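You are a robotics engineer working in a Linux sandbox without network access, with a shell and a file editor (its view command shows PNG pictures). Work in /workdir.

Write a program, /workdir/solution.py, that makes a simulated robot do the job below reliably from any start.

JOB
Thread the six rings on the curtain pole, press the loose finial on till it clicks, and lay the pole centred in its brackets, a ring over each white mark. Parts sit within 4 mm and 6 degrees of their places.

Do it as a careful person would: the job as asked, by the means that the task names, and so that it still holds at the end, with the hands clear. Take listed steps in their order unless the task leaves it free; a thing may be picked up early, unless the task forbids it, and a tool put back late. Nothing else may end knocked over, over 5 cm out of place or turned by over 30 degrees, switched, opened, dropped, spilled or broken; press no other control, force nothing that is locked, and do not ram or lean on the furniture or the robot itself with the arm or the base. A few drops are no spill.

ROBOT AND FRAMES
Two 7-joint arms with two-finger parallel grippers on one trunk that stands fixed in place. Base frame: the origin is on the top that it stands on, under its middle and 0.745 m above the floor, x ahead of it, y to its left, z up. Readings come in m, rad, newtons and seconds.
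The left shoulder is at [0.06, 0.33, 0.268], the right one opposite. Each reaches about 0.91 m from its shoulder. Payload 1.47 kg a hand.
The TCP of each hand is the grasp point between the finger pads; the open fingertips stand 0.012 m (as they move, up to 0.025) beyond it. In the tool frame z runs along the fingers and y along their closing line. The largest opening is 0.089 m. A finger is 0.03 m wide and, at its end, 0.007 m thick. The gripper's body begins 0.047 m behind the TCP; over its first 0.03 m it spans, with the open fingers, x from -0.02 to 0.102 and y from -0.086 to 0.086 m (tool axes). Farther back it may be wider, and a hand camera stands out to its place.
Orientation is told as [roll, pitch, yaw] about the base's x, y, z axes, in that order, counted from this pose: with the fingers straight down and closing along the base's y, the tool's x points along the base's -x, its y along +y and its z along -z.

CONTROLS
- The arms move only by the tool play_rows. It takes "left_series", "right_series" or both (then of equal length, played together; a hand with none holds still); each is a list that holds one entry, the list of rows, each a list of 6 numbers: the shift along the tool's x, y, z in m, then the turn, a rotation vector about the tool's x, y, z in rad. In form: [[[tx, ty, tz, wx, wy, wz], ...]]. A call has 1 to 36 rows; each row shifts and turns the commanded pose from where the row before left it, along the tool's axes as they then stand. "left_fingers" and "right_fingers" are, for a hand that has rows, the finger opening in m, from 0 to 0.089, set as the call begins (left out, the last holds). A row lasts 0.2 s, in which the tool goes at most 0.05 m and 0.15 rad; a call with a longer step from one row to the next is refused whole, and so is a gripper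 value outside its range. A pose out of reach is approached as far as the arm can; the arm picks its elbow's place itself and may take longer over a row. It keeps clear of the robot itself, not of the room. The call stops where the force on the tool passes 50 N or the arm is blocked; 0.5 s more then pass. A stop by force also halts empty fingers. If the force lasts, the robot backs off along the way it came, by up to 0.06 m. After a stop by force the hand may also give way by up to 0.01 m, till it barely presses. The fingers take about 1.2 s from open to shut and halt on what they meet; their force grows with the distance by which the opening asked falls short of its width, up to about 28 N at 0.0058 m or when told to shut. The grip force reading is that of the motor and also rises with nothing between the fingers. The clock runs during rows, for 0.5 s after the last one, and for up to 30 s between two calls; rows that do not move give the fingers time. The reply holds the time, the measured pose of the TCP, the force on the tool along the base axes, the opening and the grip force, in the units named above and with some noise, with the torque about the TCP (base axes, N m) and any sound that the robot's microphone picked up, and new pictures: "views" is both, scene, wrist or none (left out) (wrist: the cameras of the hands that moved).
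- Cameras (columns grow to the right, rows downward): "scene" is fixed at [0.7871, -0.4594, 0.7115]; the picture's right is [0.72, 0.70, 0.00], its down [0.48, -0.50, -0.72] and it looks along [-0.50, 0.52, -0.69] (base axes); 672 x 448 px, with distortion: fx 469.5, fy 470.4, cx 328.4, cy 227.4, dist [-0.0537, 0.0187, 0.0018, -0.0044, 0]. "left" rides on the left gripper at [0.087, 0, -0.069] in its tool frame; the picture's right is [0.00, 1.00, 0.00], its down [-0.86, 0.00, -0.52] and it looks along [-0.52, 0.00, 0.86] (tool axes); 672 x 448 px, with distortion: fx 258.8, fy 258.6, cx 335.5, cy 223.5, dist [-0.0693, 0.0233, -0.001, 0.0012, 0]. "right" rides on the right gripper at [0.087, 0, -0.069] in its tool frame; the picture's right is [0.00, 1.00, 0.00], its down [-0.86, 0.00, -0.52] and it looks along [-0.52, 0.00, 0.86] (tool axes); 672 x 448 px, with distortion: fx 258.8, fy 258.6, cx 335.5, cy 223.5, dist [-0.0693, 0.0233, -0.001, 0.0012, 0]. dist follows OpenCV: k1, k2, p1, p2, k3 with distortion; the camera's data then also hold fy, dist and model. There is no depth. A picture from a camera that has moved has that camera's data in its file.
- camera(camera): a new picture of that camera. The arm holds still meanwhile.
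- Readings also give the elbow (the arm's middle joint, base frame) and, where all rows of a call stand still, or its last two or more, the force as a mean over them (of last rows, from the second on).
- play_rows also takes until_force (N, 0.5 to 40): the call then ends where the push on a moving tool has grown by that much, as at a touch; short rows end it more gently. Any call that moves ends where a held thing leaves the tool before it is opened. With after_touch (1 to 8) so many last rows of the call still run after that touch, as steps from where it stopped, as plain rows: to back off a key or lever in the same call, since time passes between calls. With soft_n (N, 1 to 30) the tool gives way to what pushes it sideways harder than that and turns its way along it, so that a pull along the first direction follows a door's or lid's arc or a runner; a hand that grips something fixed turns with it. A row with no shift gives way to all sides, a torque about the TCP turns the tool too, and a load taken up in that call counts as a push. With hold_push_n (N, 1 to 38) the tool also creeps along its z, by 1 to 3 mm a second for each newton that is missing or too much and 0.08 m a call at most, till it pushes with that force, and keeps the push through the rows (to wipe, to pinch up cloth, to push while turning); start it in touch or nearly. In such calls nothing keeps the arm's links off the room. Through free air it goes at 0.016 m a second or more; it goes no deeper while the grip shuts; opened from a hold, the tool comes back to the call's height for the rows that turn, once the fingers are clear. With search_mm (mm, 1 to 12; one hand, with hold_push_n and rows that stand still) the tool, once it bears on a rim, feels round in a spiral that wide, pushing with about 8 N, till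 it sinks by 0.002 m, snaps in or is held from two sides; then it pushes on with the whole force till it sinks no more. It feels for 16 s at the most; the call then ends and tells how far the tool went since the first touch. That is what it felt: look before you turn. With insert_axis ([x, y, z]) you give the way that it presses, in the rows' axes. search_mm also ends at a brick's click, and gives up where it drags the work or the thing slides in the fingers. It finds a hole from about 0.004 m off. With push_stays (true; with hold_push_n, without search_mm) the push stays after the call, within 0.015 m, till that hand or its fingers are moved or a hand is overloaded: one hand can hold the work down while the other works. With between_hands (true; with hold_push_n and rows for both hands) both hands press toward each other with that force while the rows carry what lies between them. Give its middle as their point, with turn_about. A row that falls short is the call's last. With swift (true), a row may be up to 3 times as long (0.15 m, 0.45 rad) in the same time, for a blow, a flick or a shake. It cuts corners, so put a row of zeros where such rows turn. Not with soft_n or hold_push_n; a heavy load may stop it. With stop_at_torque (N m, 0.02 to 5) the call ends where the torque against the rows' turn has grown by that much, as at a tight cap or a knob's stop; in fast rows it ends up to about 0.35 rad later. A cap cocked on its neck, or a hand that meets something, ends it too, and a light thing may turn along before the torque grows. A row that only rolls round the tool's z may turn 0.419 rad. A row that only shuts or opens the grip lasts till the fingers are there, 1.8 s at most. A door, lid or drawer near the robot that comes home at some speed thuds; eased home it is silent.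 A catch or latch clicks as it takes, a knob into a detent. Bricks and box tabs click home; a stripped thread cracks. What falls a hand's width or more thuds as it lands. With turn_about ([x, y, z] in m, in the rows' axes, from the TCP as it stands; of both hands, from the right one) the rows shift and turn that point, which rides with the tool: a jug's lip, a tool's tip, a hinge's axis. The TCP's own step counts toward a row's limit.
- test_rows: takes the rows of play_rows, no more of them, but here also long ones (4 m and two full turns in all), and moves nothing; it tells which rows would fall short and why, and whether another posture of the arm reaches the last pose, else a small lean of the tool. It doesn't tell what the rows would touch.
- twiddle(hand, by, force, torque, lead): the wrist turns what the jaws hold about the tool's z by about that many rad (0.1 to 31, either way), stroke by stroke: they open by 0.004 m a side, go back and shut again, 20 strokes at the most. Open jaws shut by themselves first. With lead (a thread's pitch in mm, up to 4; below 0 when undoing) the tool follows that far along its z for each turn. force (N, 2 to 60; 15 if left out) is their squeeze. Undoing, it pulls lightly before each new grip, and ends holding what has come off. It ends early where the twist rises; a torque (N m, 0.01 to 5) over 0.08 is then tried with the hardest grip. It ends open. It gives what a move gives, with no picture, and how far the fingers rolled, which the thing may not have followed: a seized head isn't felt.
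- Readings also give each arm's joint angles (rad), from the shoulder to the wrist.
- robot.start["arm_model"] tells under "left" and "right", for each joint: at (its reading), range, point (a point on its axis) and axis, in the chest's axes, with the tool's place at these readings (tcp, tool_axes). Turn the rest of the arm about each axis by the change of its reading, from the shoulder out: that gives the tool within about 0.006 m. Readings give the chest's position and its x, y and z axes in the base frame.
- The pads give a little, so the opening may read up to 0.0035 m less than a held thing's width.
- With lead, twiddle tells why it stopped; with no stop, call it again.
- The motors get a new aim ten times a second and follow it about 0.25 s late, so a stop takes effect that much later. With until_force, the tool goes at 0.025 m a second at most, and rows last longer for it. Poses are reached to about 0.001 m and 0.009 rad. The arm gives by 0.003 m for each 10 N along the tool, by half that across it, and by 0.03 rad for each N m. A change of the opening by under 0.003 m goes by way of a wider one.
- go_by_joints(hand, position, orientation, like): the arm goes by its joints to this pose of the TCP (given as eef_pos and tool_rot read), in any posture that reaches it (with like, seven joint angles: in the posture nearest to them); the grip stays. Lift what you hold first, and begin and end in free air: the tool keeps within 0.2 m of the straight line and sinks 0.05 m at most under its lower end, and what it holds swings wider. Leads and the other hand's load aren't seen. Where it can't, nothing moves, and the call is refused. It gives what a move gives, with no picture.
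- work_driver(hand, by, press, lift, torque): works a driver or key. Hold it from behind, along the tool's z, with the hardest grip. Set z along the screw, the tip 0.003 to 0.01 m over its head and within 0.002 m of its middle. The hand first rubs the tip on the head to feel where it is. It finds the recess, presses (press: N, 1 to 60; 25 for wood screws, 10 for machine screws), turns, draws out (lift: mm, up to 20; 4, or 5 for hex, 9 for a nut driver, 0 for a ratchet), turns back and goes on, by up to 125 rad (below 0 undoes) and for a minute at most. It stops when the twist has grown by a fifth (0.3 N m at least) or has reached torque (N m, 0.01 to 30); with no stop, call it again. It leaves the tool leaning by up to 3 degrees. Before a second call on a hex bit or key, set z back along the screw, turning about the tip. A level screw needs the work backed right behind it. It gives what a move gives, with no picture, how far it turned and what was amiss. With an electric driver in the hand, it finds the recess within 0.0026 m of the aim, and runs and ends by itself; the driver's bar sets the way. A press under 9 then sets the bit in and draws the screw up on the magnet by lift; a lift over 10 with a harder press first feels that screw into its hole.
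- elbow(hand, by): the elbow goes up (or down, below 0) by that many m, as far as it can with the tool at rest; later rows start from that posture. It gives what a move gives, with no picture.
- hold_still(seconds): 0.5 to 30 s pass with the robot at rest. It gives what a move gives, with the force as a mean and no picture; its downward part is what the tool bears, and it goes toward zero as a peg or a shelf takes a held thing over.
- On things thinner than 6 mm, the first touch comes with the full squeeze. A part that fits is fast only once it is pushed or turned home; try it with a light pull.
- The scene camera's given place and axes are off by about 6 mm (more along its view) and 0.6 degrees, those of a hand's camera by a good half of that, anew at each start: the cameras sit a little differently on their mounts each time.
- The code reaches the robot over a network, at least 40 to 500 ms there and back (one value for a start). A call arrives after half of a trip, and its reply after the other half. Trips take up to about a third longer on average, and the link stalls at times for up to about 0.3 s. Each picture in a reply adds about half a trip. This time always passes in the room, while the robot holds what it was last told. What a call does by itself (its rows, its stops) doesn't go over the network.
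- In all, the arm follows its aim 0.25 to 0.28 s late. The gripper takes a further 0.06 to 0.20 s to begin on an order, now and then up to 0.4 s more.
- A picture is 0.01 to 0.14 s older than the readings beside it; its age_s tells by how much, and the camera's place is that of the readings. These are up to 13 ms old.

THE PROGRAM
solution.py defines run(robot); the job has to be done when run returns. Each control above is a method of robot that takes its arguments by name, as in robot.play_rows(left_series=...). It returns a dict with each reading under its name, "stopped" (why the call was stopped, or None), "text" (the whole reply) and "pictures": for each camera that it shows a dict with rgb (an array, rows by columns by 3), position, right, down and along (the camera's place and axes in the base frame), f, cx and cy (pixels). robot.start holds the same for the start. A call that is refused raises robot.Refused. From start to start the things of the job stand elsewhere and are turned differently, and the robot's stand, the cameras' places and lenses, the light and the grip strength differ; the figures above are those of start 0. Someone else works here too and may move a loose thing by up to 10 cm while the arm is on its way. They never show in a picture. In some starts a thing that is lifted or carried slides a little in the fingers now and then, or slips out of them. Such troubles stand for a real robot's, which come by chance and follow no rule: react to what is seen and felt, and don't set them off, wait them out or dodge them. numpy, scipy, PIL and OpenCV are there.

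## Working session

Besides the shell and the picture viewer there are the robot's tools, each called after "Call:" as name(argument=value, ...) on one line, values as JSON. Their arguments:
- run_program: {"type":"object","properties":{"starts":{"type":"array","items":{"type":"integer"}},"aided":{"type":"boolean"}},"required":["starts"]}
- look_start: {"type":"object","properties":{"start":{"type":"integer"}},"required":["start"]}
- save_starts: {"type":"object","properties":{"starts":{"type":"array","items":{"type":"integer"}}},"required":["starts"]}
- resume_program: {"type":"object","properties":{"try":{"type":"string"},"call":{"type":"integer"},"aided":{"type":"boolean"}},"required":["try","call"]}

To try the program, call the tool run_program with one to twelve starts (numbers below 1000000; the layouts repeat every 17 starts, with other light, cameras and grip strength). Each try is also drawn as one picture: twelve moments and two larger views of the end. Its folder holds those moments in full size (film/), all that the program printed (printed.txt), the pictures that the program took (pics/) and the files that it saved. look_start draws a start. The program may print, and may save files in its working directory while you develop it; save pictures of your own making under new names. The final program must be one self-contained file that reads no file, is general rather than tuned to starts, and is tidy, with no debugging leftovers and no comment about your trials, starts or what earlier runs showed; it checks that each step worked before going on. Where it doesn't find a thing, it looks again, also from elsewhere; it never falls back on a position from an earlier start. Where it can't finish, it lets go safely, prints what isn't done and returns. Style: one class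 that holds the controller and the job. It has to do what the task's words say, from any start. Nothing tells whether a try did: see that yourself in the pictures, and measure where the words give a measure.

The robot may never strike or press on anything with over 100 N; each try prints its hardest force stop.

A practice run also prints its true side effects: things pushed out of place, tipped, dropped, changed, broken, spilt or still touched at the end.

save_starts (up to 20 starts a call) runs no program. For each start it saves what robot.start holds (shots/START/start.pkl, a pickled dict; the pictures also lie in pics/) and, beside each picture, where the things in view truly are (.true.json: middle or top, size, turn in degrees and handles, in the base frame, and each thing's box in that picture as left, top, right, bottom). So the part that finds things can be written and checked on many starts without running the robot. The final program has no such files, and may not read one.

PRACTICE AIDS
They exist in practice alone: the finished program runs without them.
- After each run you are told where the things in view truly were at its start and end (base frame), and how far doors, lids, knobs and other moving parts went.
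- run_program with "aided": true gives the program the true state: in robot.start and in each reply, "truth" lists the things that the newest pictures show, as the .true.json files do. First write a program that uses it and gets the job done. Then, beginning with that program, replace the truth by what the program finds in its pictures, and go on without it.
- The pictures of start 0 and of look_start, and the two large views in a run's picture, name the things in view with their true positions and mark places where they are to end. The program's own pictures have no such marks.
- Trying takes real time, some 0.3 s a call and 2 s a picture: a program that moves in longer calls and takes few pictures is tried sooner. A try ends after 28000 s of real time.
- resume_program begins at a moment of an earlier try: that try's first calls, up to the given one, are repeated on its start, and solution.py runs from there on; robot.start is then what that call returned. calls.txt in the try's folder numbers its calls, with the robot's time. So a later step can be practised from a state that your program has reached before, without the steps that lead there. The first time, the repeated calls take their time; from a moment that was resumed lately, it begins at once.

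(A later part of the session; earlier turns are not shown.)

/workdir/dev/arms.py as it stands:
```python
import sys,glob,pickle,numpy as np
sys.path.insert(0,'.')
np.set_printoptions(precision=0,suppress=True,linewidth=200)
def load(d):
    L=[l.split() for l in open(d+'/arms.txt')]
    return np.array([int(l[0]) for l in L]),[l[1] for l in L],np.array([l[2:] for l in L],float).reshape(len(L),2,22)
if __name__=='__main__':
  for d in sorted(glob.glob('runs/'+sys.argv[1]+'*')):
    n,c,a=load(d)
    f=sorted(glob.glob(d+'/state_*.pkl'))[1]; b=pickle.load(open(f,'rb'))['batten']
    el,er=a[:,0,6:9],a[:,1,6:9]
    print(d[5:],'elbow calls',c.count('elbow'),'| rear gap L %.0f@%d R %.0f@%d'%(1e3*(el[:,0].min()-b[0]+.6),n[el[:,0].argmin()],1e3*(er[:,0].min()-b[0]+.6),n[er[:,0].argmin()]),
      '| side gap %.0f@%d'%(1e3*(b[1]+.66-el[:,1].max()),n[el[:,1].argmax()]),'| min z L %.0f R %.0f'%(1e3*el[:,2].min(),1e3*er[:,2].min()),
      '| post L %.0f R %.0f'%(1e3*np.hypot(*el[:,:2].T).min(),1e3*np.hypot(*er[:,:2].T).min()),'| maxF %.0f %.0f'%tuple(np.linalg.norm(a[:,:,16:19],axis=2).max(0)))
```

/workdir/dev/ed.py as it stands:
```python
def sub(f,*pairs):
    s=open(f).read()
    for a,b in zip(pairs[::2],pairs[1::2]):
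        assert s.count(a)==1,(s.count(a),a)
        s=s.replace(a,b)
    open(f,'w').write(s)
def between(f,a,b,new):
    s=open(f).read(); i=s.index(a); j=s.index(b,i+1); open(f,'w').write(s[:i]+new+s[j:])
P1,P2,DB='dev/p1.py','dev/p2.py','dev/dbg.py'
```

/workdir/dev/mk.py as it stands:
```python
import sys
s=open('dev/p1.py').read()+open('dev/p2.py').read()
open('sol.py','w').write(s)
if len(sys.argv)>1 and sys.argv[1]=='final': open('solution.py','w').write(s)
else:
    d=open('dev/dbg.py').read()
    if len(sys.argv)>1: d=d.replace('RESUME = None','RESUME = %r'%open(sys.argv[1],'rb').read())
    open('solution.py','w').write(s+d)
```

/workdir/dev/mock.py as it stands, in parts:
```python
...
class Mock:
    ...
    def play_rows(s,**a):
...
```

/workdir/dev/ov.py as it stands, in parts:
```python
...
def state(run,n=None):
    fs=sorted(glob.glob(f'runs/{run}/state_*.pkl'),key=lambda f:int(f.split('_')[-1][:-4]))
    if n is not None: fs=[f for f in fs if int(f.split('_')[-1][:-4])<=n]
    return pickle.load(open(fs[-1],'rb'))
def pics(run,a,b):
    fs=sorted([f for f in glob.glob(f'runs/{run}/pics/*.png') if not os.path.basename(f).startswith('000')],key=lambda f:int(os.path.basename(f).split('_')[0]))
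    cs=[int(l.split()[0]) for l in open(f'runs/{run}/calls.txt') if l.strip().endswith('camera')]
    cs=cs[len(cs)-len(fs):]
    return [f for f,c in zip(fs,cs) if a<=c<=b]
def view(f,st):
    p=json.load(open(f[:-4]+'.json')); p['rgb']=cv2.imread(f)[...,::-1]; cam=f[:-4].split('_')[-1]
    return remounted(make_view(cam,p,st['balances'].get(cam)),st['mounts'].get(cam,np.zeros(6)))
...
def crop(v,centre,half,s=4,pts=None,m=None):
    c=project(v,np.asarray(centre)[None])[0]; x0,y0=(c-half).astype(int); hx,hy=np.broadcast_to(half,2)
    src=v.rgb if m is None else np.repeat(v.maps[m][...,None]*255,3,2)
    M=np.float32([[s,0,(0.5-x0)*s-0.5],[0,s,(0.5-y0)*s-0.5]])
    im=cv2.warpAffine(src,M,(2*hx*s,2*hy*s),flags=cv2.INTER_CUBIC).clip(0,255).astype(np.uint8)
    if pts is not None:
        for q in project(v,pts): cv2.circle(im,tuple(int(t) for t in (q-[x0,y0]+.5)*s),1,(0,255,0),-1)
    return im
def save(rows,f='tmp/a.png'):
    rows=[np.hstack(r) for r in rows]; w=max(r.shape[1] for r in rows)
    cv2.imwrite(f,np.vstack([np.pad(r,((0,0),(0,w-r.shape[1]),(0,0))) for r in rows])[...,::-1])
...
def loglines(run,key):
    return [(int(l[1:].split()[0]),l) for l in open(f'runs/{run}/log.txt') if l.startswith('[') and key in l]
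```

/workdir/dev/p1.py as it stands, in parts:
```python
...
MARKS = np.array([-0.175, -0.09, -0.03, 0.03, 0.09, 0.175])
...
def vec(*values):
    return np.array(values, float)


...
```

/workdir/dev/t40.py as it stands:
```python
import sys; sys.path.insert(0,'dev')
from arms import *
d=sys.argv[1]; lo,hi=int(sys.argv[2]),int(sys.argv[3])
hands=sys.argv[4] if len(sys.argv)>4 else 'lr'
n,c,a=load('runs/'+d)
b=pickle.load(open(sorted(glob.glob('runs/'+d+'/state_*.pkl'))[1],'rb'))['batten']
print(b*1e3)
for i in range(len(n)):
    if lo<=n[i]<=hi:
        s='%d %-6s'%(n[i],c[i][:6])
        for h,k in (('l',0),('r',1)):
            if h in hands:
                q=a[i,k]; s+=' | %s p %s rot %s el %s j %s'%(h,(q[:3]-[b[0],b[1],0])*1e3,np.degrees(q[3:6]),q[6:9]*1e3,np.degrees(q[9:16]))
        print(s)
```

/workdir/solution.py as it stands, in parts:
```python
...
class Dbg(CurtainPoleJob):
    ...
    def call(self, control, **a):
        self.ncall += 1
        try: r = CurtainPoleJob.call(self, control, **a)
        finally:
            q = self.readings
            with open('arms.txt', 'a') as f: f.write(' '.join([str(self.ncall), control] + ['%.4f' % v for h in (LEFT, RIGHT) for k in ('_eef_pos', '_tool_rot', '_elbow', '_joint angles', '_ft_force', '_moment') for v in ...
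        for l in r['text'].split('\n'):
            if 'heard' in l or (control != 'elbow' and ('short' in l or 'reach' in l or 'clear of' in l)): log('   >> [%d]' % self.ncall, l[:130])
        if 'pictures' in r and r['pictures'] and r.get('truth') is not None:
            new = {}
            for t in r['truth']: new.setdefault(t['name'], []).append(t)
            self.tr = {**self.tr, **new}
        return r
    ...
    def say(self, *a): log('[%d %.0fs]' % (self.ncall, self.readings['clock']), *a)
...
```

```bash
cd /workdir; cp dev/p1.py tmp/p1_035.py; cp dev/p2.py tmp/p2_035.py; python3 dev/arms.py 035; cut -c1-220 runs/035_start78/log.txt | grep -v "    y\|    T\|shut\|rack check" | head -90
```

```text
035_start46 elbow calls 17 | rear gap L 259@6 R 214@7 | side gap 216@2 | min z L 369 R 469 | post L 231 R 248 | maxF 4 3
035_start48 elbow calls 24 | rear gap L 313@2 R 226@275 | side gap 101@1 | min z L 418 R 497 | post L 198 R 286 | maxF 3 4
035_start51 elbow calls 22 | rear gap L 309@24 R 233@210 | side gap 219@41 | min z L 429 R 511 | post L 251 R 275 | maxF 5 6
035_start69 elbow calls 14 | rear gap L 185@1 R 184@3 | side gap 97@1 | min z L 351 R 474 | post L 230 R 277 | maxF 4 6
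035_start70 elbow calls 20 | rear gap L 211@2 R 175@226 | side gap 136@1 | min z L 337 R 462 | post L 215 R 290 | maxF 3 3
035_start71 elbow calls 14 | rear gap L 246@1 R 204@6 | side gap 122@1 | min z L 367 R 485 | post L 234 R 289 | maxF 5 5
035_start72 elbow calls 12 | rear gap L 207@1 R 187@3 | side gap 169@1 | min z L 339 R 473 | post L 232 R 273 | maxF 4 3
035_start73 elbow calls 17 | rear gap L 193@1 R 182@6 | side gap 122@1 | min z L 336 R 464 | post L 214 R 265 | maxF 3 3
035_start74 elbow calls 14 | rear gap L 209@4 R 186@3 | side gap 148@1 | min z L 343 R 456 | post L 245 R 244 | maxF 5 5
035_start75 elbow calls 16 | rear gap L 262@2 R 202@195 | side gap 217@40 | min z L 372 R 483 | post L 245 R 275 | maxF 4 3
035_start77 elbow calls 21 | rear gap L 264@2 R 205@9 | side gap 92@1 | min z L 356 R 480 | post L 194 R 304 | maxF 3 3
035_start78 elbow calls 16 | rear gap L 228@1 R 211@6 | side gap 98@1 | min z L 370 R 486 | post L 230 R 280 | maxF 3 5
[38 71s] survey [ 344.6 -140.5   -1.5] {'left': array([ 1.9,  0. ,  1.2, -4.3, -3.3,  7.9]), 'right': array([-0.1,  2. , -1.5, -5.1, -2.7, -2.5])} {'right': array([-15.4,  -2.8], dtype=float32), 'left': array([-19.7,  -0
[47 86s] rack [ 49.7 330.3  30.5] [-1000.      1.4     0. ] [96.9 72.  80.8 82.  55.2 71. ]
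[54 96s] pole [135.9  -0.5  36.8] err [-0.5 -1.  -0.2] tilt 90.0/90 yaw 89.9/180.0 0.75 0.91
[62 111s] round ('left', -0.07, np.float64(15.767643503277766)) 0.88
Setback: the left hand lost what it held.
[78 140s] rack [ 49.7 330.3  30.5] [-1000.      1.5     0. ] [95.9 73.1 79.  82.2 55.5 71.5]
[85 149s] pole [151.1  34.6  34.5] err [-1.1 -0.7 -0.3] tilt 87.8/88 yaw 99.7/19.0 0.75 0.90
[93 164s] round ('left', -0.07, np.float64(15.764222192842212)) 0.88
Setback: the left hand lost what it held.
[110 194s] rack [ 49.8 330.2  30.5] [-1000.      2.2     0. ] [96.3 73.2 79.1 86.1 50.4 73.2]
[117 204s] pole [150.3  33.5  34.7] err [-0.1 -0.7 -0.1] tilt 87.8/88 yaw 99.1/-172.0 0.74 0.90
[126 220s] round ('left', -0.07, np.float64(15.807939333571824)) 0.88
[138 241s]  held pole tip moved [ 0.5  1.1 -0.3] err [ 1.5 -0.9  0.3] tilt 90.3/90 yaw 179.5/-90.0 0.67
[141 244s]  held pole tip moved [-0.7  0.  -0. ] err [ 0.5 -0.6  0.4] tilt 90.1/90 yaw -180.0/-90.0 0.80
[148 253s]  held pole tip moved [1.3 0.  0. ] err [ 1.6 -0.7  0.4] tilt 89.7/90 yaw 179.6/-91.0 0.76
[155 265s]  held pole tip moved [-0.7 -0.6 -0.5] err [ 1.3 -0.3  0.1] tilt 90.2/90 yaw -179.9/-90.0 0.74
[162 278s]  held pole tip moved [-0.4  0.3  0.6] err [ 1.1 -0.3 -0.3] tilt 89.9/90 yaw -180.0/-90.0 0.76
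[166 283s] threaded [-35.8   6.2  48.2  90.2 132.2 174.2]
[174 296s] finial [  56.1 -432.9   16.4] err [ 1.1 -1.5  1.4] tilt 90.0/82 0.85 0.77
[183 314s] finial grip [  0.    0.  -97.2] [ 0.  0. 10.] 0.034 True 1.20
[197 339s]  held finial at [0.8 0.5 9.5] [55.9 -8.7  8.8] moved [ 1.7  0.5 -1.3] [-1.4 -8.5  8.8] err [-0.2 -0.7  0.8] tilt 76.8/77
[213 369s]  held pole tip moved [-0.2 -0.8 -1.6] err [2.8 0.2 3.2] tilt 91.2/90 yaw -90.4/1.0 0.25
   >> [220] heard: snap
[220 388s]    touch right [ 0.6 -0.6 -0.2] [0.0, -0.5, -1.1] [-0.06, 0.0, -0.16]
[220 388s]   depth 18.0 True [0.0, -0.5, -1.1]
[238 419s]   batten [ 0.9  0.5 -0.1] 0.98
[238 419s]  held pole tip moved [ 21.2  -1.4 -28.3] err [-0.9 -0.5  0.4] tilt 94.6/95 yaw 86.2/-171.0 0.65
[241 423s]  held pole tip moved [ 0.7 -0.4 -0.4] err [ 0.1 -0.2  0.2] tilt 90.2/90 yaw 89.4/-180.0 0.65
[250 443s] lay [-0.6 31.8 75.6] rings [-35.8   6.2  48.2  90.2 132.2 174.2] [-37.8   4.3  47.8  90.2 130.2 173.2] [88, 76, 83, 86, 64, 57]
[258 453s]   batten [-0.3 -0.5  0.2] 0.74
[258 453s] inspect [ 345.2 -140.6   -1.3] shift 32.5 err [ 0.6 -1.   0.2] tilt 90.0/90 yaw 90.0/180.0
[280 489s]   batten [ 0.2  0.1 -0. ] 0.75
[280 489s] inspect [ 345.4 -140.5   -1.6] shift 32.6 err [ 0.7 -0.9  0.1] tilt 90.0/90 yaw 90.0/180.0
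[293 515s] round ('left', np.float64(-0.03299999999999993), 0) 0.51
[304 530s]   batten [ 0.2  0.3 -0.2] 0.96
[304 530s]  held pole tip moved [-0.9 -0.  -0.3] err [-1.  -0.3 -0.4] tilt 89.8/90 yaw 90.0/179.0 0.58
[307 533s]  held pole tip moved [ 0.8 -0.5  0.5] err [-0.6 -0.7 -0.5] tilt 89.8/90 yaw 89.2/179.0 0.62
[316 554s] lay [-1.1 -0.1 74.5] rings [-170.8    4.    45.8   88.8  130.4  173.3] [-169.9    5.2   47.9   90.6  132.9  175.9] [78, 55, 58, 74, 59, 57]
[324 565s]   batten [-0.4 -0.4  0.2] 0.79
[324 565s] inspect [ 345.2 -140.5   -1.4] shift 0.3 err [-0.3 -1.3  0.1] tilt 90.0/90 yaw 89.9/180.0
[332 580s] round ('right', np.float64(-0.03299999999999993), 0) 0.47
[377 667s]   batten [ 0.5 -0.  -0. ] 0.77
[377 667s] inspect [ 345.6 -140.6   -1.8] shift -0.9 err [-0.1 -0.4 -0. ] tilt 90.0/90 yaw 89.9/180.0
[474 832s]   batten [-0.1  0.1 -0. ] 0.77
[474 832s] inspect [ 345.5 -140.4   -2.1] shift -0.7 err [-0.3 -0.1 -0.1] tilt 90.1/90 yaw 90.0/180.0
[497 868s]   batten [ 0.1 -0.1 -0. ] 0.78
[497 868s] inspect [ 345.6 -140.5   -2.2] shift -0.8 err [-0.2 -0.3  0. ] tilt 90.0/90 yaw 89.9/180.0
Done: the pole lies centred in its brackets, with a ring over each mark.
```

View /workdir/runs/035_start78/film.png

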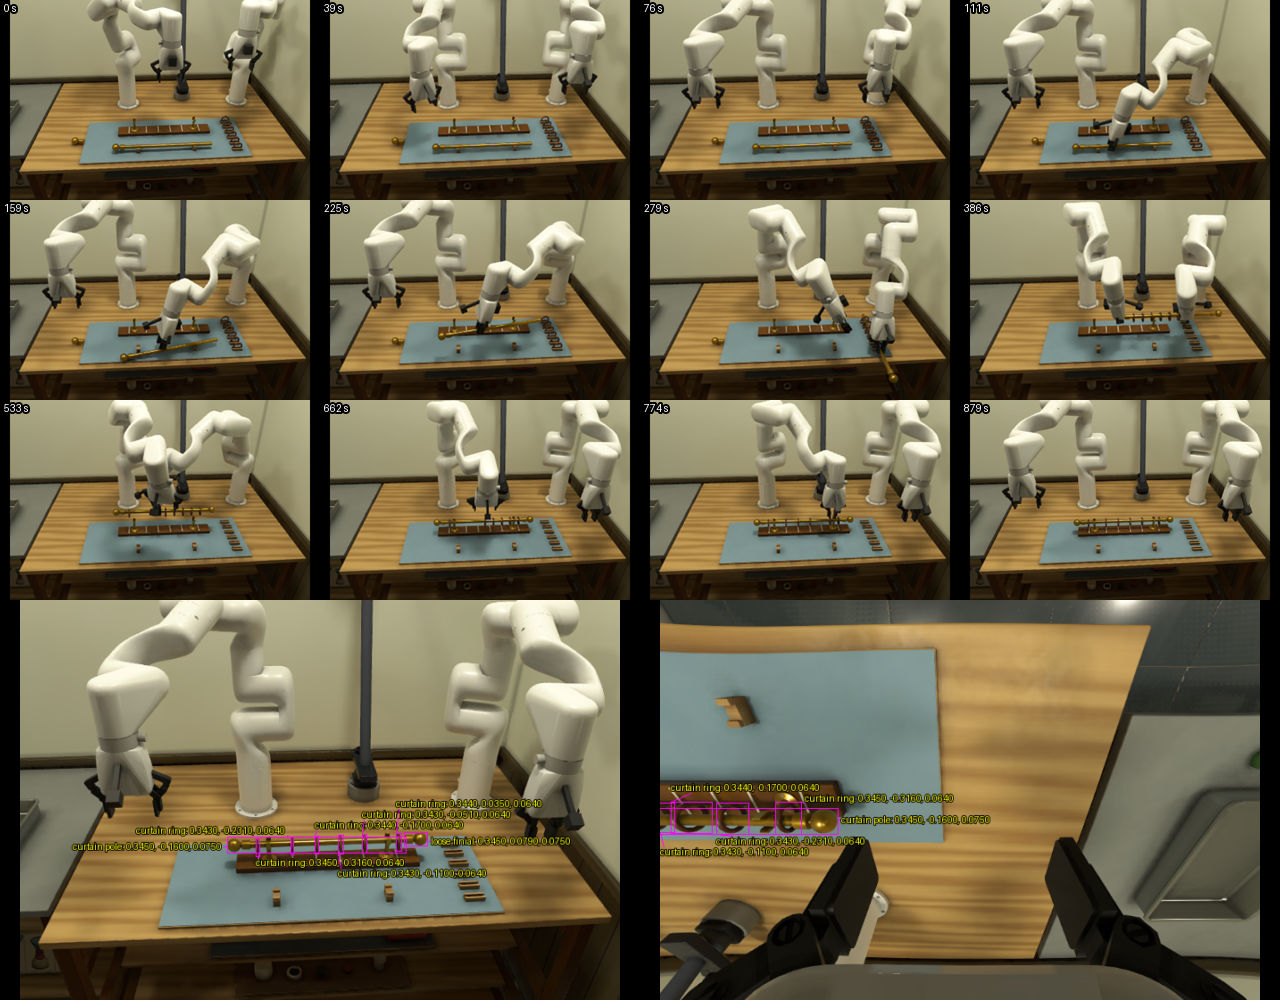

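```bash
cd /workdir && python3 - <<'E'
import sys; sys.path.insert(0,'dev')
from ed import *
sub(DB,'''        self.ncall += 1
        try: r''','''        self.ncall += 1
        if self.ncall in DROP:
            h = DROP[self.ncall]; self.say('TEST DROP', h)
            for w in (0.045, 0.0): self.robot.play_rows(**{h + '_series': [[[0.0] * 6]], h + '_fingers': w})
        try: r''','RESUME = None','RESUME = None\nDROP = {}')
sub('dev/mk.py',"    open('solution.py','w').write(s+d)","    if len(sys.argv)>2: d=d.replace('DROP = {}','DROP = '+sys.argv[2])\n    open('solution.py','w').write(s+d)")
E
ls runs/035_start75/*.pkl; cut -c1-200 runs/035_start75/log.txt | grep -v "    y\|    T\|rack check" | sed -n 8,45p; python3 dev/t40.py 035_start75 100 260 l | awk '{k=$0; sub(/^[0-9]+ [a-z_]+ */,"",k); split(k,a,"rot"); if (a[1]!=p) print; p=a[1]}' | cut -c1-70 | grep -v camera
```

```text
runs/035_start75/state_000.pkl
runs/035_start75/state_038.pkl
runs/035_start75/state_102.pkl
runs/035_start75/state_118.pkl
runs/035_start75/state_160.pkl
runs/035_start75/state_186.pkl
runs/035_start75/state_226.pkl
runs/035_start75/state_252.pkl
runs/035_start75/state_273.pkl
runs/035_start75/state_324.pkl
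runs/035_start75/state_420.pkl
[74 101s]  held pole tip moved [ 0.6 -1.8  0.4] err [ 1.  -0.3  1.8] tilt 90.1/90 yaw 179.9/-91.0 0.70
[77 104s]  held pole tip moved [-0.5 -0.1  1. ] err [ 0.9 -0.2  1.2] tilt 89.9/90 yaw -179.6/-90.0 0.82
[84 109s]  held pole tip moved [ 1.4  0.2 -0.1] err [ 2.3 -0.5  1.9] tilt 89.8/90 yaw 179.8/-92.0 0.82
[91 118s]  held pole tip moved [-2.3  1.2 -2.2] err [-0.6 -0.   1.4] tilt 90.4/90 yaw 180.0/-90.0 0.75
[98 128s]  held pole tip moved [ 2.1  0.4 -3. ] err [0.1 0.7 0.7] tilt 90.5/90 yaw 179.8/-90.0 0.73
[102 131s] threaded [-30.3  11.7  53.7  95.7 137.7 179.7]
[105 137s]    off right [-2.2 -1.9 -3. ] [-0.012, -0.466, -0.072, 2.426, -0.037, 1.18, -0.066]
[110 140s] finial [  47.1 -284.8   48.5] err [0.4 0.2 0.5] tilt 0.0/0 0.80 0.85
[117 151s]     shut right 32.9
[118 152s] finial grip [  0.   0. 165.] [ 0.  0. 10.] 0.034 True 1.01
[132 172s]  held finial at [-2.   0.  11.9] [ 2.2 -2.2 57.2] moved [-1.5 -0.   1. ] [ 2.1 -2.3 -0.1] err [-1.   1.  -0.2] tilt 31.5/32
[148 195s]  held pole tip moved [ 2.   0.1 -0.2] err [ 1.6 -0.1  2.2] tilt 90.5/90 yaw -89.6/-179.0 0.26
   >> [153] heard: snap
[155 210s]   depth 19.0 True [-0.1, -1.0, -0.8]
[172 236s]    off right [-1.3 -2.3 -3.1] [0.033, 0.283, 0.349, 1.607, 0.218, 1.574, 0.784]
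[174 236s]   batten [ 1.7  0.2 -0.2] 0.96
[174 236s]  held pole tip moved [ 1.1 -0.3 -0.4] err [ 0.6 -0.2  0.3] tilt 89.6/90 yaw 90.0/1.0 0.62
[177 239s]  held pole tip moved [-0.4 -0.3 -0.7] err [ 0.5 -0.6  0.6] tilt 89.9/90 yaw 90.0/0.0 0.69
[186 255s]    off left [ 0.9  3.7 -2. ] [0.508, 0.047, -0.524, 1.991, 0.028, 1.108, -0.024]
[186 255s] lay [-2.1 31.  76. ] rings [-30.3  11.7  53.7  95.7 137.7 179.7] [-29.4  12.   53.7  98.1 138.3 180.5] [81, 82, 84, 76, 57, 43]
[196 263s]   batten [-1.1 -0.2  0.2] 0.78
[196 263s] inspect [346. -90.   1.] shift 30.9 err [ 0.9 -0.1 -0.1] tilt 89.8/90 yaw 90.0/0.0
[204 275s]     shut right 7.1
[219 297s]     shut right 7.5
[232 311s]    off right [ 0.5 -2.5 -3.1] [0.316, 0.347, 0.424, 1.812, 0.183, 1.382, 0.675]
[236 313s]   batten [-0. -0. -0.] 0.76
[236 313s] inspect [346.  -90.    0.7] shift 30.8 err [ 0.9 -0.2 -0. ] tilt 89.9/90 yaw 90.0/0.0
[244 326s]    off left [ 3.6 -3.  -0.9] [1.045, 0.166, -0.087, 1.974, 0.021, 1.005, -0.62]
[250 333s] round ('left', np.float64(-0.022999999999999923), 0) 0.56
[251 335s]     shut left 15.6
[261 345s]   batten [ 0.2  0.3 -0.1] 0.97
[261 345s]  held pole tip moved [-1.3  0.2 -1.3] err [-1.1 -0.1 -0. ] tilt 90.2/90 yaw 90.0/0.0 0.61
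[264 347s]  held pole tip moved [-0.2 -0.1 -1.1] err [-1.4 -0.5 -1.5] tilt 90.3/90 yaw 90.1/0.0 0.62
[273 362s] lay [-1.3 -1.5 75.6] rings [-169.8   13.1   55.1   97.3  132.   181.6] [-169.4   12.3   55.5   97.3  133.2  183.4] [80, 65, 72, 65, 53, 50]
[278 367s]    off right [-0.6 -4.   1.1] [0.731, 0.311, -0.051, 1.808, 0.316, 1.421, 0.565]
[282 370s]   batten [-0.3 -0.2 -0. ] 0.78
[282 370s] inspect [345.9 -89.9  -1. ] shift -0.7 err [ 0.5  0.4 -0.3] tilt 90.0/90 yaw 90.0/0.0
[290 382s] round ('right', np.float64(-0.022999999999999923), 0) 0.54
[345. -90.   0.]
100 play_r | l p [190. 330.  48.] rot [   1.   13. -180.] el [177. 293
101 play_r | l p [190. 329.  48.] rot [  -0.   13. -179.] el [179. 287
122 play_r | l p [190. 329.  89.] rot [  -0.   13. -179.] el [152. 302
123 play_r | l p [214. 205. 153.] rot [   0.   13. -180.] el [154. 277
124 play_r | l p [241.  83. 218.] rot [   0.   13. -180.] el [186. 227
125 play_r | l p [169.  79. 216.] rot [  -0.   13. -180.] el [143. 255
128 play_r | l p [169.  79. 215.] rot [   0.   13. -180.] el [143. 255
129 play_r | l p [169.  79. 216.] rot [   0.   13. -180.] el [143. 255
135 play_r | l p [135. 141. 198.] rot [ -12.   13. -152.] el [144. 246
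136 play_r | l p [107. 208. 181.] rot [ -24.   12. -125.] el [165. 236
137 play_r | l p [ 78. 275. 162.] rot [-37.  11. -97.] el [191. 248. 5
139 elbow  | l p [ 78. 274. 162.] rot [-37.  11. -97.] el [191. 248. 5
142 play_r | l p [ 78. 275. 162.] rot [-37.  11. -97.] el [191. 248. 5
153 play_r | l p [ 78. 275. 161.] rot [-37.  11. -97.] el [191. 248. 5
154 play_r | l p [ 79. 276. 162.] rot [-37.  11. -97.] el [191. 248. 5
157 play_r | l p [ 78. 276. 162.] rot [-37.  10. -97.] el [192. 249. 5
162 play_r | l p [ 78. 276. 210.] rot [-37.  10. -97.] el [185. 256. 5
163 play_r | l p [113. 171. 211.] rot [ -36.   10. -142.] el [194. 197
164 play_r | l p [138.  71. 209.] rot [-37.  10. 172.] el [178. 173. 4
165 play_r | l p [ 63.   1. 214.] rot [-37.  10. 127.] el [122. 224. 5
166 play_r | l p [ -8. -64. 222.] rot [-37.  10.  82.] el [ 91. 265. 5
167 play_r | l p [ -8. -67. 181.] rot [-37.  10.  82.] el [104. 248. 5
169 play_r | l p [ -7. -67. 181.] rot [-37.  10.  82.] el [104. 248. 5
171 play_r | l p [ -8. -67. 181.] rot [-37.  10.  82.] el [104. 248. 5
175 play_r | l p [-10. -32. 148.] rot [-37.  11.  82.] el [101. 257. 5
178 play_r | l p [ -8. -34. 111.] rot [-37.  11.  82.] el [118. 237. 5
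179 play_r | l p [-10. -33. 113.] rot [-37.  11.  82.] el [118. 237. 5
180 play_r | l p [ -8. -33. 113.] rot [-37.  11.  81.] el [118. 237. 5
181 play_r | l p [-11. -34.  90.] rot [-37.  11.  82.] el [126. 223. 5
182 play_r | l p [-11. -34.  88.] rot [-37.  11.  82.] el [126. 222. 5
183 play_r | l p [-44. -18. 136.] rot [-37.  11.  82.] el [ 92. 266. 5
184 play_r | l p [ 36. 125. 168.] rot [-24.   8. 115.] el [ 64. 323. 5
185 play_r | l p [115. 271. 199.] rot [-12.   4. 148.] el [ 67. 342. 5
186 play_r | l p [196. 423. 228.] rot [   0.    0. -180.] el [124. 323
234 play_r | l p [196. 422. 228.] rot [   0.    0. -180.] el [124. 325
235 play_r | l p [196. 423. 228.] rot [   0.    0. -180.] el [124. 325
242 play_r | l p [129. 283. 216.] rot [ -1.  -0. 150.] el [ 86. 332. 5
243 play_r | l p [ 65. 148. 200.] rot [ -0.   0. 120.] el [ 89. 309. 5
244 play_r | l p [  3.   5. 182.] rot [ 0.  0. 90.] el [113. 243. 548.
245 play_r | l p [ -1.  10. 132.] rot [ 0. -0. 90.] el [124. 233. 547.
247 play_r | l p [ -2.   7. 119.] rot [-0.  0. 90.] el [124. 227. 542.
248 play_r | l p [ -2.   8. 118.] rot [ 0. -0. 90.] el [124. 228. 540.
250 play_r | l p [-2.  9. 83.] rot [-0. -0. 90.] el [134. 217. 531.] j
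251 play_r | l p [-1.  9. 83.] rot [-0. -0. 90.] el [135. 212. 534.] j
252 play_r | l p [ -2.  10. 158.] rot [ 0. -0. 90.] el [117. 246. 548.
253 play_r | l p [ -2.   9. 159.] rot [-0. -0. 90.] el [117. 246. 548.
254 play_r | l p [ -1. -21. 177.] rot [-0. -0. 90.] el [124. 230. 541.
255 play_r | l p [ -0. -20. 177.] rot [-0. -0. 90.] el [124. 230. 541.
```

```bash
cd /workdir && python3 dev/mk.py runs/035_start75/state_252.pkl "{253:'left'}"
```

```text
(no output)
```

Call:
resume_program(try="035_start75", call=252, aided=true)

```text
start 75: the program ran to its end; ended at 640 s after 220 calls; force stops 0; side effects: none; picture: runs/036_start75/film.png
truly, at the start (base frame, m): curtain pole middle [0.481, -0.109, 0.037], turned 180.0 degrees; curtain ring middle [0.5, 0.24, 0.034], turned 0.0 degrees; curtain ring middle [0.458, 0.24, 0.034], turned 0.0 degrees; curtain ring middle [0.416, 0.24, 0.034], turned 0.0 degrees; curtain ring middle [0.374, 0.24, 0.034], turned 0.0 degrees; curtain ring middle [0.332, 0.24, 0.034], turned 0.0 degrees; curtain ring middle [0.29, 0.24, 0.034], turned 0.0 degrees; loose finial middle [0.392, -0.375, 0.037], turned -172.0 degrees; curtain batten middle [0.345, -0.09, 0.049], turned 90.0 degrees; blue work board middle [0.395, -0.09, 0.018], turned 90.0 degrees
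truly, at the end (base frame, m): curtain pole middle [0.346, -0.111, 0.075], turned 0.0 degrees; curtain ring middle [0.349, -0.264, 0.071], turned -90.0 degrees; curtain ring middle [0.344, -0.179, 0.064], turned -91.0 degrees; curtain ring middle [0.345, -0.12, 0.064], turned -90.0 degrees; curtain ring middle [0.346, -0.059, 0.064], turned -89.0 degrees; curtain ring middle [0.347, 0.0, 0.064], turned -90.0 degrees; curtain ring middle [0.343, 0.086, 0.064], turned -90.0 degrees; loose finial middle [0.346, 0.128, 0.075], turned 0.0 degrees
Setback: the left hand lost what it held.
Done: the pole lies centred in its brackets, with a ring over each mark.
```

```bash
cd /workdir && cut -c1-220 runs/036_start75/log.txt | grep -v "shut"; ls runs/036_start75/film
```

```text
[253 337s] TEST DROP left
[253 341s] lay [ -3.6  31.4 150.1] rings [-169.8   13.1   55.1   97.3  132.   181.6] [] []
Setback: the left hand lost what it held.
[258 348s]    off left [1.2 3.1 6. ] [0.466, 0.031, -0.476, 1.986, 0.016, 1.121, -0.012]
[267 358s] pole [-1.1 32.2 74.6] err [-0.2  1.2 -0.4] tilt 90.1/90 yaw 89.7/0.0 0.45 0.72
[275 370s] round ('left', np.float64(-0.024999999999999925), 0) 0.55
[286 382s]   batten [ 0.6  0.1 -0.3] 0.96
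[286 382s]  held pole tip moved [ 0.2 -1.7  0.8] err [-0.7 -0.4 -0.6] tilt 90.1/90 yaw 90.1/0.0 0.59
[289 385s]  held pole tip moved [-0.1 -0.5 -1.4] err [-1.1 -1.1 -1.2] tilt 90.1/90 yaw 90.1/0.0 0.64
[299 402s] lay [-0.2  0.1 75.1] rings [-168.    11.6   54.1   94.7  129.   181.1] [-166.6   11.5   55.2   99.4  133.   182.9] [82, 64, 63, 59, 54, 46]
[302 406s]    off right [-2.6  4.2  0.5] [0.649, 0.136, -0.124, 2.039, 0.257, 1.407, 0.424]
[308 411s]   batten [-0.4 -0.   0.1] 0.78
[308 411s] inspect [346.1 -89.9  -2.4] shift -0.0 err [ 1.   0.  -0.4] tilt 89.9/90 yaw 89.8/0.0
    y [-166.6   13.2   53.9   97.   131.2  182.1] skew [1.7 1.5 2.3 0.7 1.7 1.2] roll [-180. -180.  178. -180. -180. -180.] sc [68, 73, 67, 74, 73, 73] [4, 22, 38, 20, 21, 1]
    T [-166.1   12.9   53.9   96.9  131.9  181.9] yaw [-90.0, -90.0, -92.0, -90.0, -91.0, -88.0] tilt [49, 179, 180, 180, 180, 165]
[316 424s] round ('right', np.float64(-0.022999999999999923), 0) 0.52
[369 507s]   batten [ 0.  -0.1  0. ] 0.78
[369 507s] inspect [346.2 -90.   -1.8] shift -2.0 err [ 0.3 -0.  -0.1] tilt 90.0/90 yaw 89.9/0.0
    y [-168.6   10.9   52.5   95.2  129.7  179.9] skew [1.5 0.2 1.7 0.9 2.2 2.3] roll [1. 1. 1. 2. 1. 1.] sc [65, 76, 68, 71, 76, 72] [5, 17, 16, 31, 2, 1]
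    T [-168.   11.   53.   95.  130.  180.] yaw [-90.0, -90.0, -90.0, -90.0, -90.0, -90.0] tilt [140, 0, 0, 2, 9, 30]
[464 630s]   batten [ 0.1  0.  -0. ] 0.78
[464 630s] inspect [346.2 -90.   -2.2] shift -1.6 err [ 0.2  0.3 -0.3] tilt 90.0/90 yaw 89.9/0.0
    y [-174.7  -88.8  -30.1   30.4   90.8  176.2] skew [1.8 1.  1.1 2.2 0.9 0.4] roll [1. 1. 1. 1. 1. 1.] sc [65, 76, 75, 79, 76, 71] [0, 31, 23, 10, 8, 3]
    T [-174.  -89.  -30.   31.   90.  176.] yaw [-90.0, -91.0, -90.0, -89.0, -90.0, -90.0] tilt [147, 0, 0, 0, 1, 30]
Done: the pole lies centred in its brackets, with a ring over each mark.
00_0s.png
01_23s.png
02_61s.png
03_85s.png
04_109s.png
05_161s.png
06_200s.png
07_276s.png
08_343s.png
09_426s.png
10_588s.png
11_640s.png
```

View /workdir/runs/036_start75/film.png

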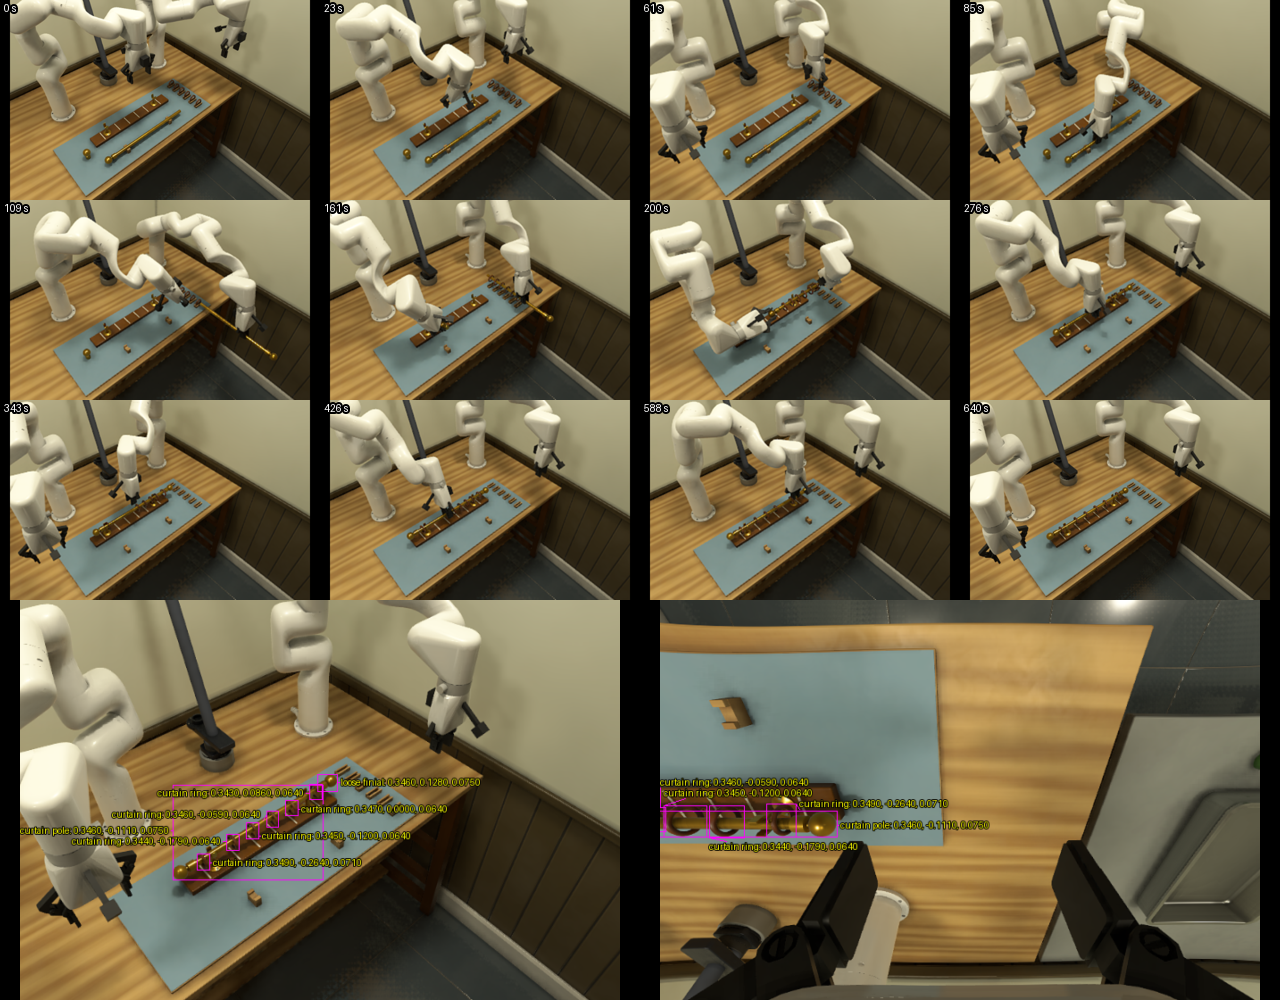

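```bash
cd /workdir; for f in runs/03[45]_*/log.txt; do echo $f $(grep "    T " $f | tail -1 | sed 's/.*tilt//') $(grep "    y " $f | tail -1 | sed 's/.*roll//'); done
```

```text
runs/034_start46/log.txt [4, 0, 0, 0, 0, 0] [ 0. 0. 0. -1. 0. 0.] sc [67, 74, 77, 78, 77, 71] [17, 34, 11, 25, 42, 18]
runs/034_start48/log.txt [0, 0, 0, 0, 0, 0] [ 0. -1. 0. 0. 1. -2.] sc [71, 79, 76, 81, 79, 73] [8, 31, 11, 18, 33, 49]
runs/034_start51/log.txt
runs/034_start58/log.txt [12, 4, 1, 0, 0, 0] [ 1. 2. -2. 1. 1. 1.] sc [70, 74, 71, 74, 79, 70] [17, 28, 30, 17, 15, 22]
runs/034_start60/log.txt [4, 3, 0, 2, 1, 1] [ 1. 2. 1. 1. -1. 2.] sc [70, 74, 72, 79, 79, 73] [7, 28, 21, 12, 29, 26]
runs/034_start62/log.txt [0, 0, 0, 1, 1, 0] [-1. -1. 3. -1. -2. -2.] sc [70, 79, 69, 75, 75, 71] [10, 36, 35, 22, 34, 35]
runs/034_start63/log.txt [0, 20, 0, 2, 0, 0] [1. 1. 1. 1. 0. 1.] sc [69, 76, 77, 77, 77, 71] [3, 7, 15, 10, 35, 14]
runs/034_start64/log.txt [0, 0, 0, 0, 5, 0] [-1. -2. -1. -1. -1. -1.] sc [69, 78, 77, 80, 78, 71] [14, 32, 23, 15, 17, 14]
runs/034_start65/log.txt [1, 0, 0, 0, 4, 0] [-1. 0. -1. -1. -5. 0.] sc [66, 76, 77, 76, 81, 73] [17, 39, 24, 12, 28, 41]
runs/034_start66/log.txt [0, 0, 0, 3, 0, 0] [2. 2. 0. 2. 0. 2.] sc [70, 73, 75, 77, 80, 71] [9, 14, 27, 11, 39, 20]
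runs/034_start67/log.txt [23, 4, 0, 0, 0, 2] [-1. -1. -1. -1. 1. -1.] sc [69, 75, 79, 82, 80, 72] [7, 15, 12, 11, 31, 24]
runs/034_start68/log.txt [0, 0, 0, 3, 0, 0] [ 0. -1. 0. 4. 1. 0.] sc [70, 78, 71, 75, 75, 67] [25, 49, 24, 26, 45, 18]
runs/035_start46/log.txt [2, 0, 0, 2, 0, 0] [ 1. 0. 1. 1. -1. 1.] sc [67, 77, 78, 77, 76, 72] [14, 44, 14, 14, 47, 25]
runs/035_start48/log.txt [0, 3, 1, 2, 0, 1] [1. 1. 1. 1. 1. 1.] sc [71, 73, 72, 76, 81, 68] [17, 44, 7, 8, 15, 11]
runs/035_start51/log.txt [0, 5, 0, 4, 0, 0] [1. 4. 1. 1. 0. 1.] sc [71, 75, 71, 77, 75, 71] [15, 28, 20, 7, 49, 17]
runs/035_start69/log.txt [0, 0, 0, 0, 1, 2] [-1. -1. -1. -1. -2. -1.] sc [69, 77, 80, 79, 79, 72] [21, 15, 19, 13, 34, 13]
runs/035_start70/log.txt [0, 0, 0, 0, 0, 2] [1. 1. 0. 0. 1. 0.] sc [71, 78, 78, 80, 80, 72] [29, 48, 42, 44, 62, 17]
runs/035_start71/log.txt [0, 0, 0, 0, 0, 0] [ 1. -1. -2. 2. 1. -1.] sc [68, 78, 71, 79, 72, 70] [27, 49, 36, 40, 49, 31]
runs/035_start72/log.txt [7, 0, 0, 0, 0, 0] [ 0. 1. -1. 0. 1. 0.] sc [66, 79, 78, 79, 79, 71] [6, 35, 26, 23, 50, 21]
runs/035_start73/log.txt [0, 0, 5, 0, 0, 0] [0. 0. 0. 0. 0. 0.] sc [70, 77, 75, 80, 78, 72] [20, 50, 15, 31, 60, 26]
runs/035_start74/log.txt [0, 0, 0, 0, 0, 0] [-1. -1. -1. -1. -1. -1.] sc [69, 79, 77, 79, 78, 70] [8, 21, 24, 15, 22, 17]
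runs/035_start75/log.txt [0, 0, 3, 0, 4, 0] [0. 0. 0. 0. 0. 0.] sc [68, 76, 75, 79, 76, 70] [9, 17, 7, 11, 24, 19]
runs/035_start77/log.txt [0, 0, 5, 2, 0, 0] [ 0. -1. 0. 0. -1. 0.] sc [69, 81, 72, 77, 77, 69] [15, 42, 22, 15, 27, 15]
runs/035_start78/log.txt [0, 2, 0, 1, 1, 0] [-1. -2. -1. -1. -1. -1.] sc [69, 75, 74, 79, 76, 69] [17, 29, 28, 21, 44, 40]
```

View /workdir/start0/pics/000_scene.png

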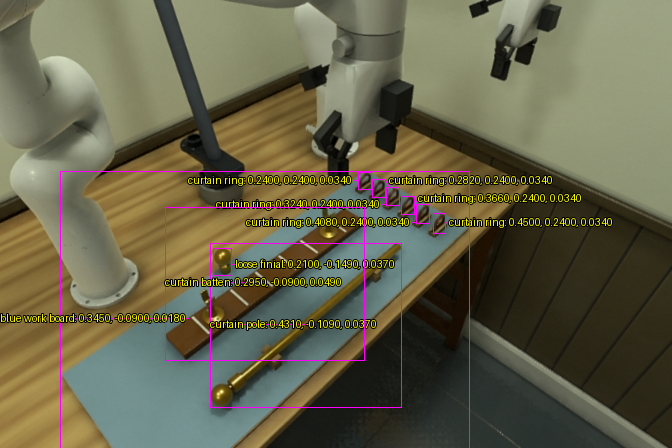

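```bash
cd /workdir && cat > dev/t48.py <<'E'
import sys; sys.path.insert(0,'dev')
from ov import *
rows=[]
for run in sys.argv[1:]:
    n=loglines(run,'inspect')[-1][0]
    fs=pics(run,0,n)[-4:]; st=state(run,n); V=[view(f,st) for f in fs]
    b=st['batten']
    row=[]
    for k,vs in ((0,(0,1)),(1,(0,1)),(2,(0,2)),(5,(1,2))):
        for v in vs: row.append(crop(V[v],vec(b[0],b[1]+MARKS[k],.058),np.array([21,36]),4))
    rows.append([np.clip(r*1.6,0,255).astype(np.uint8) for r in row])
save(rows)
E
python3 dev/t48.py 034_start67 034_start63 035_start75 035_start71
```

```text
(no output)
```

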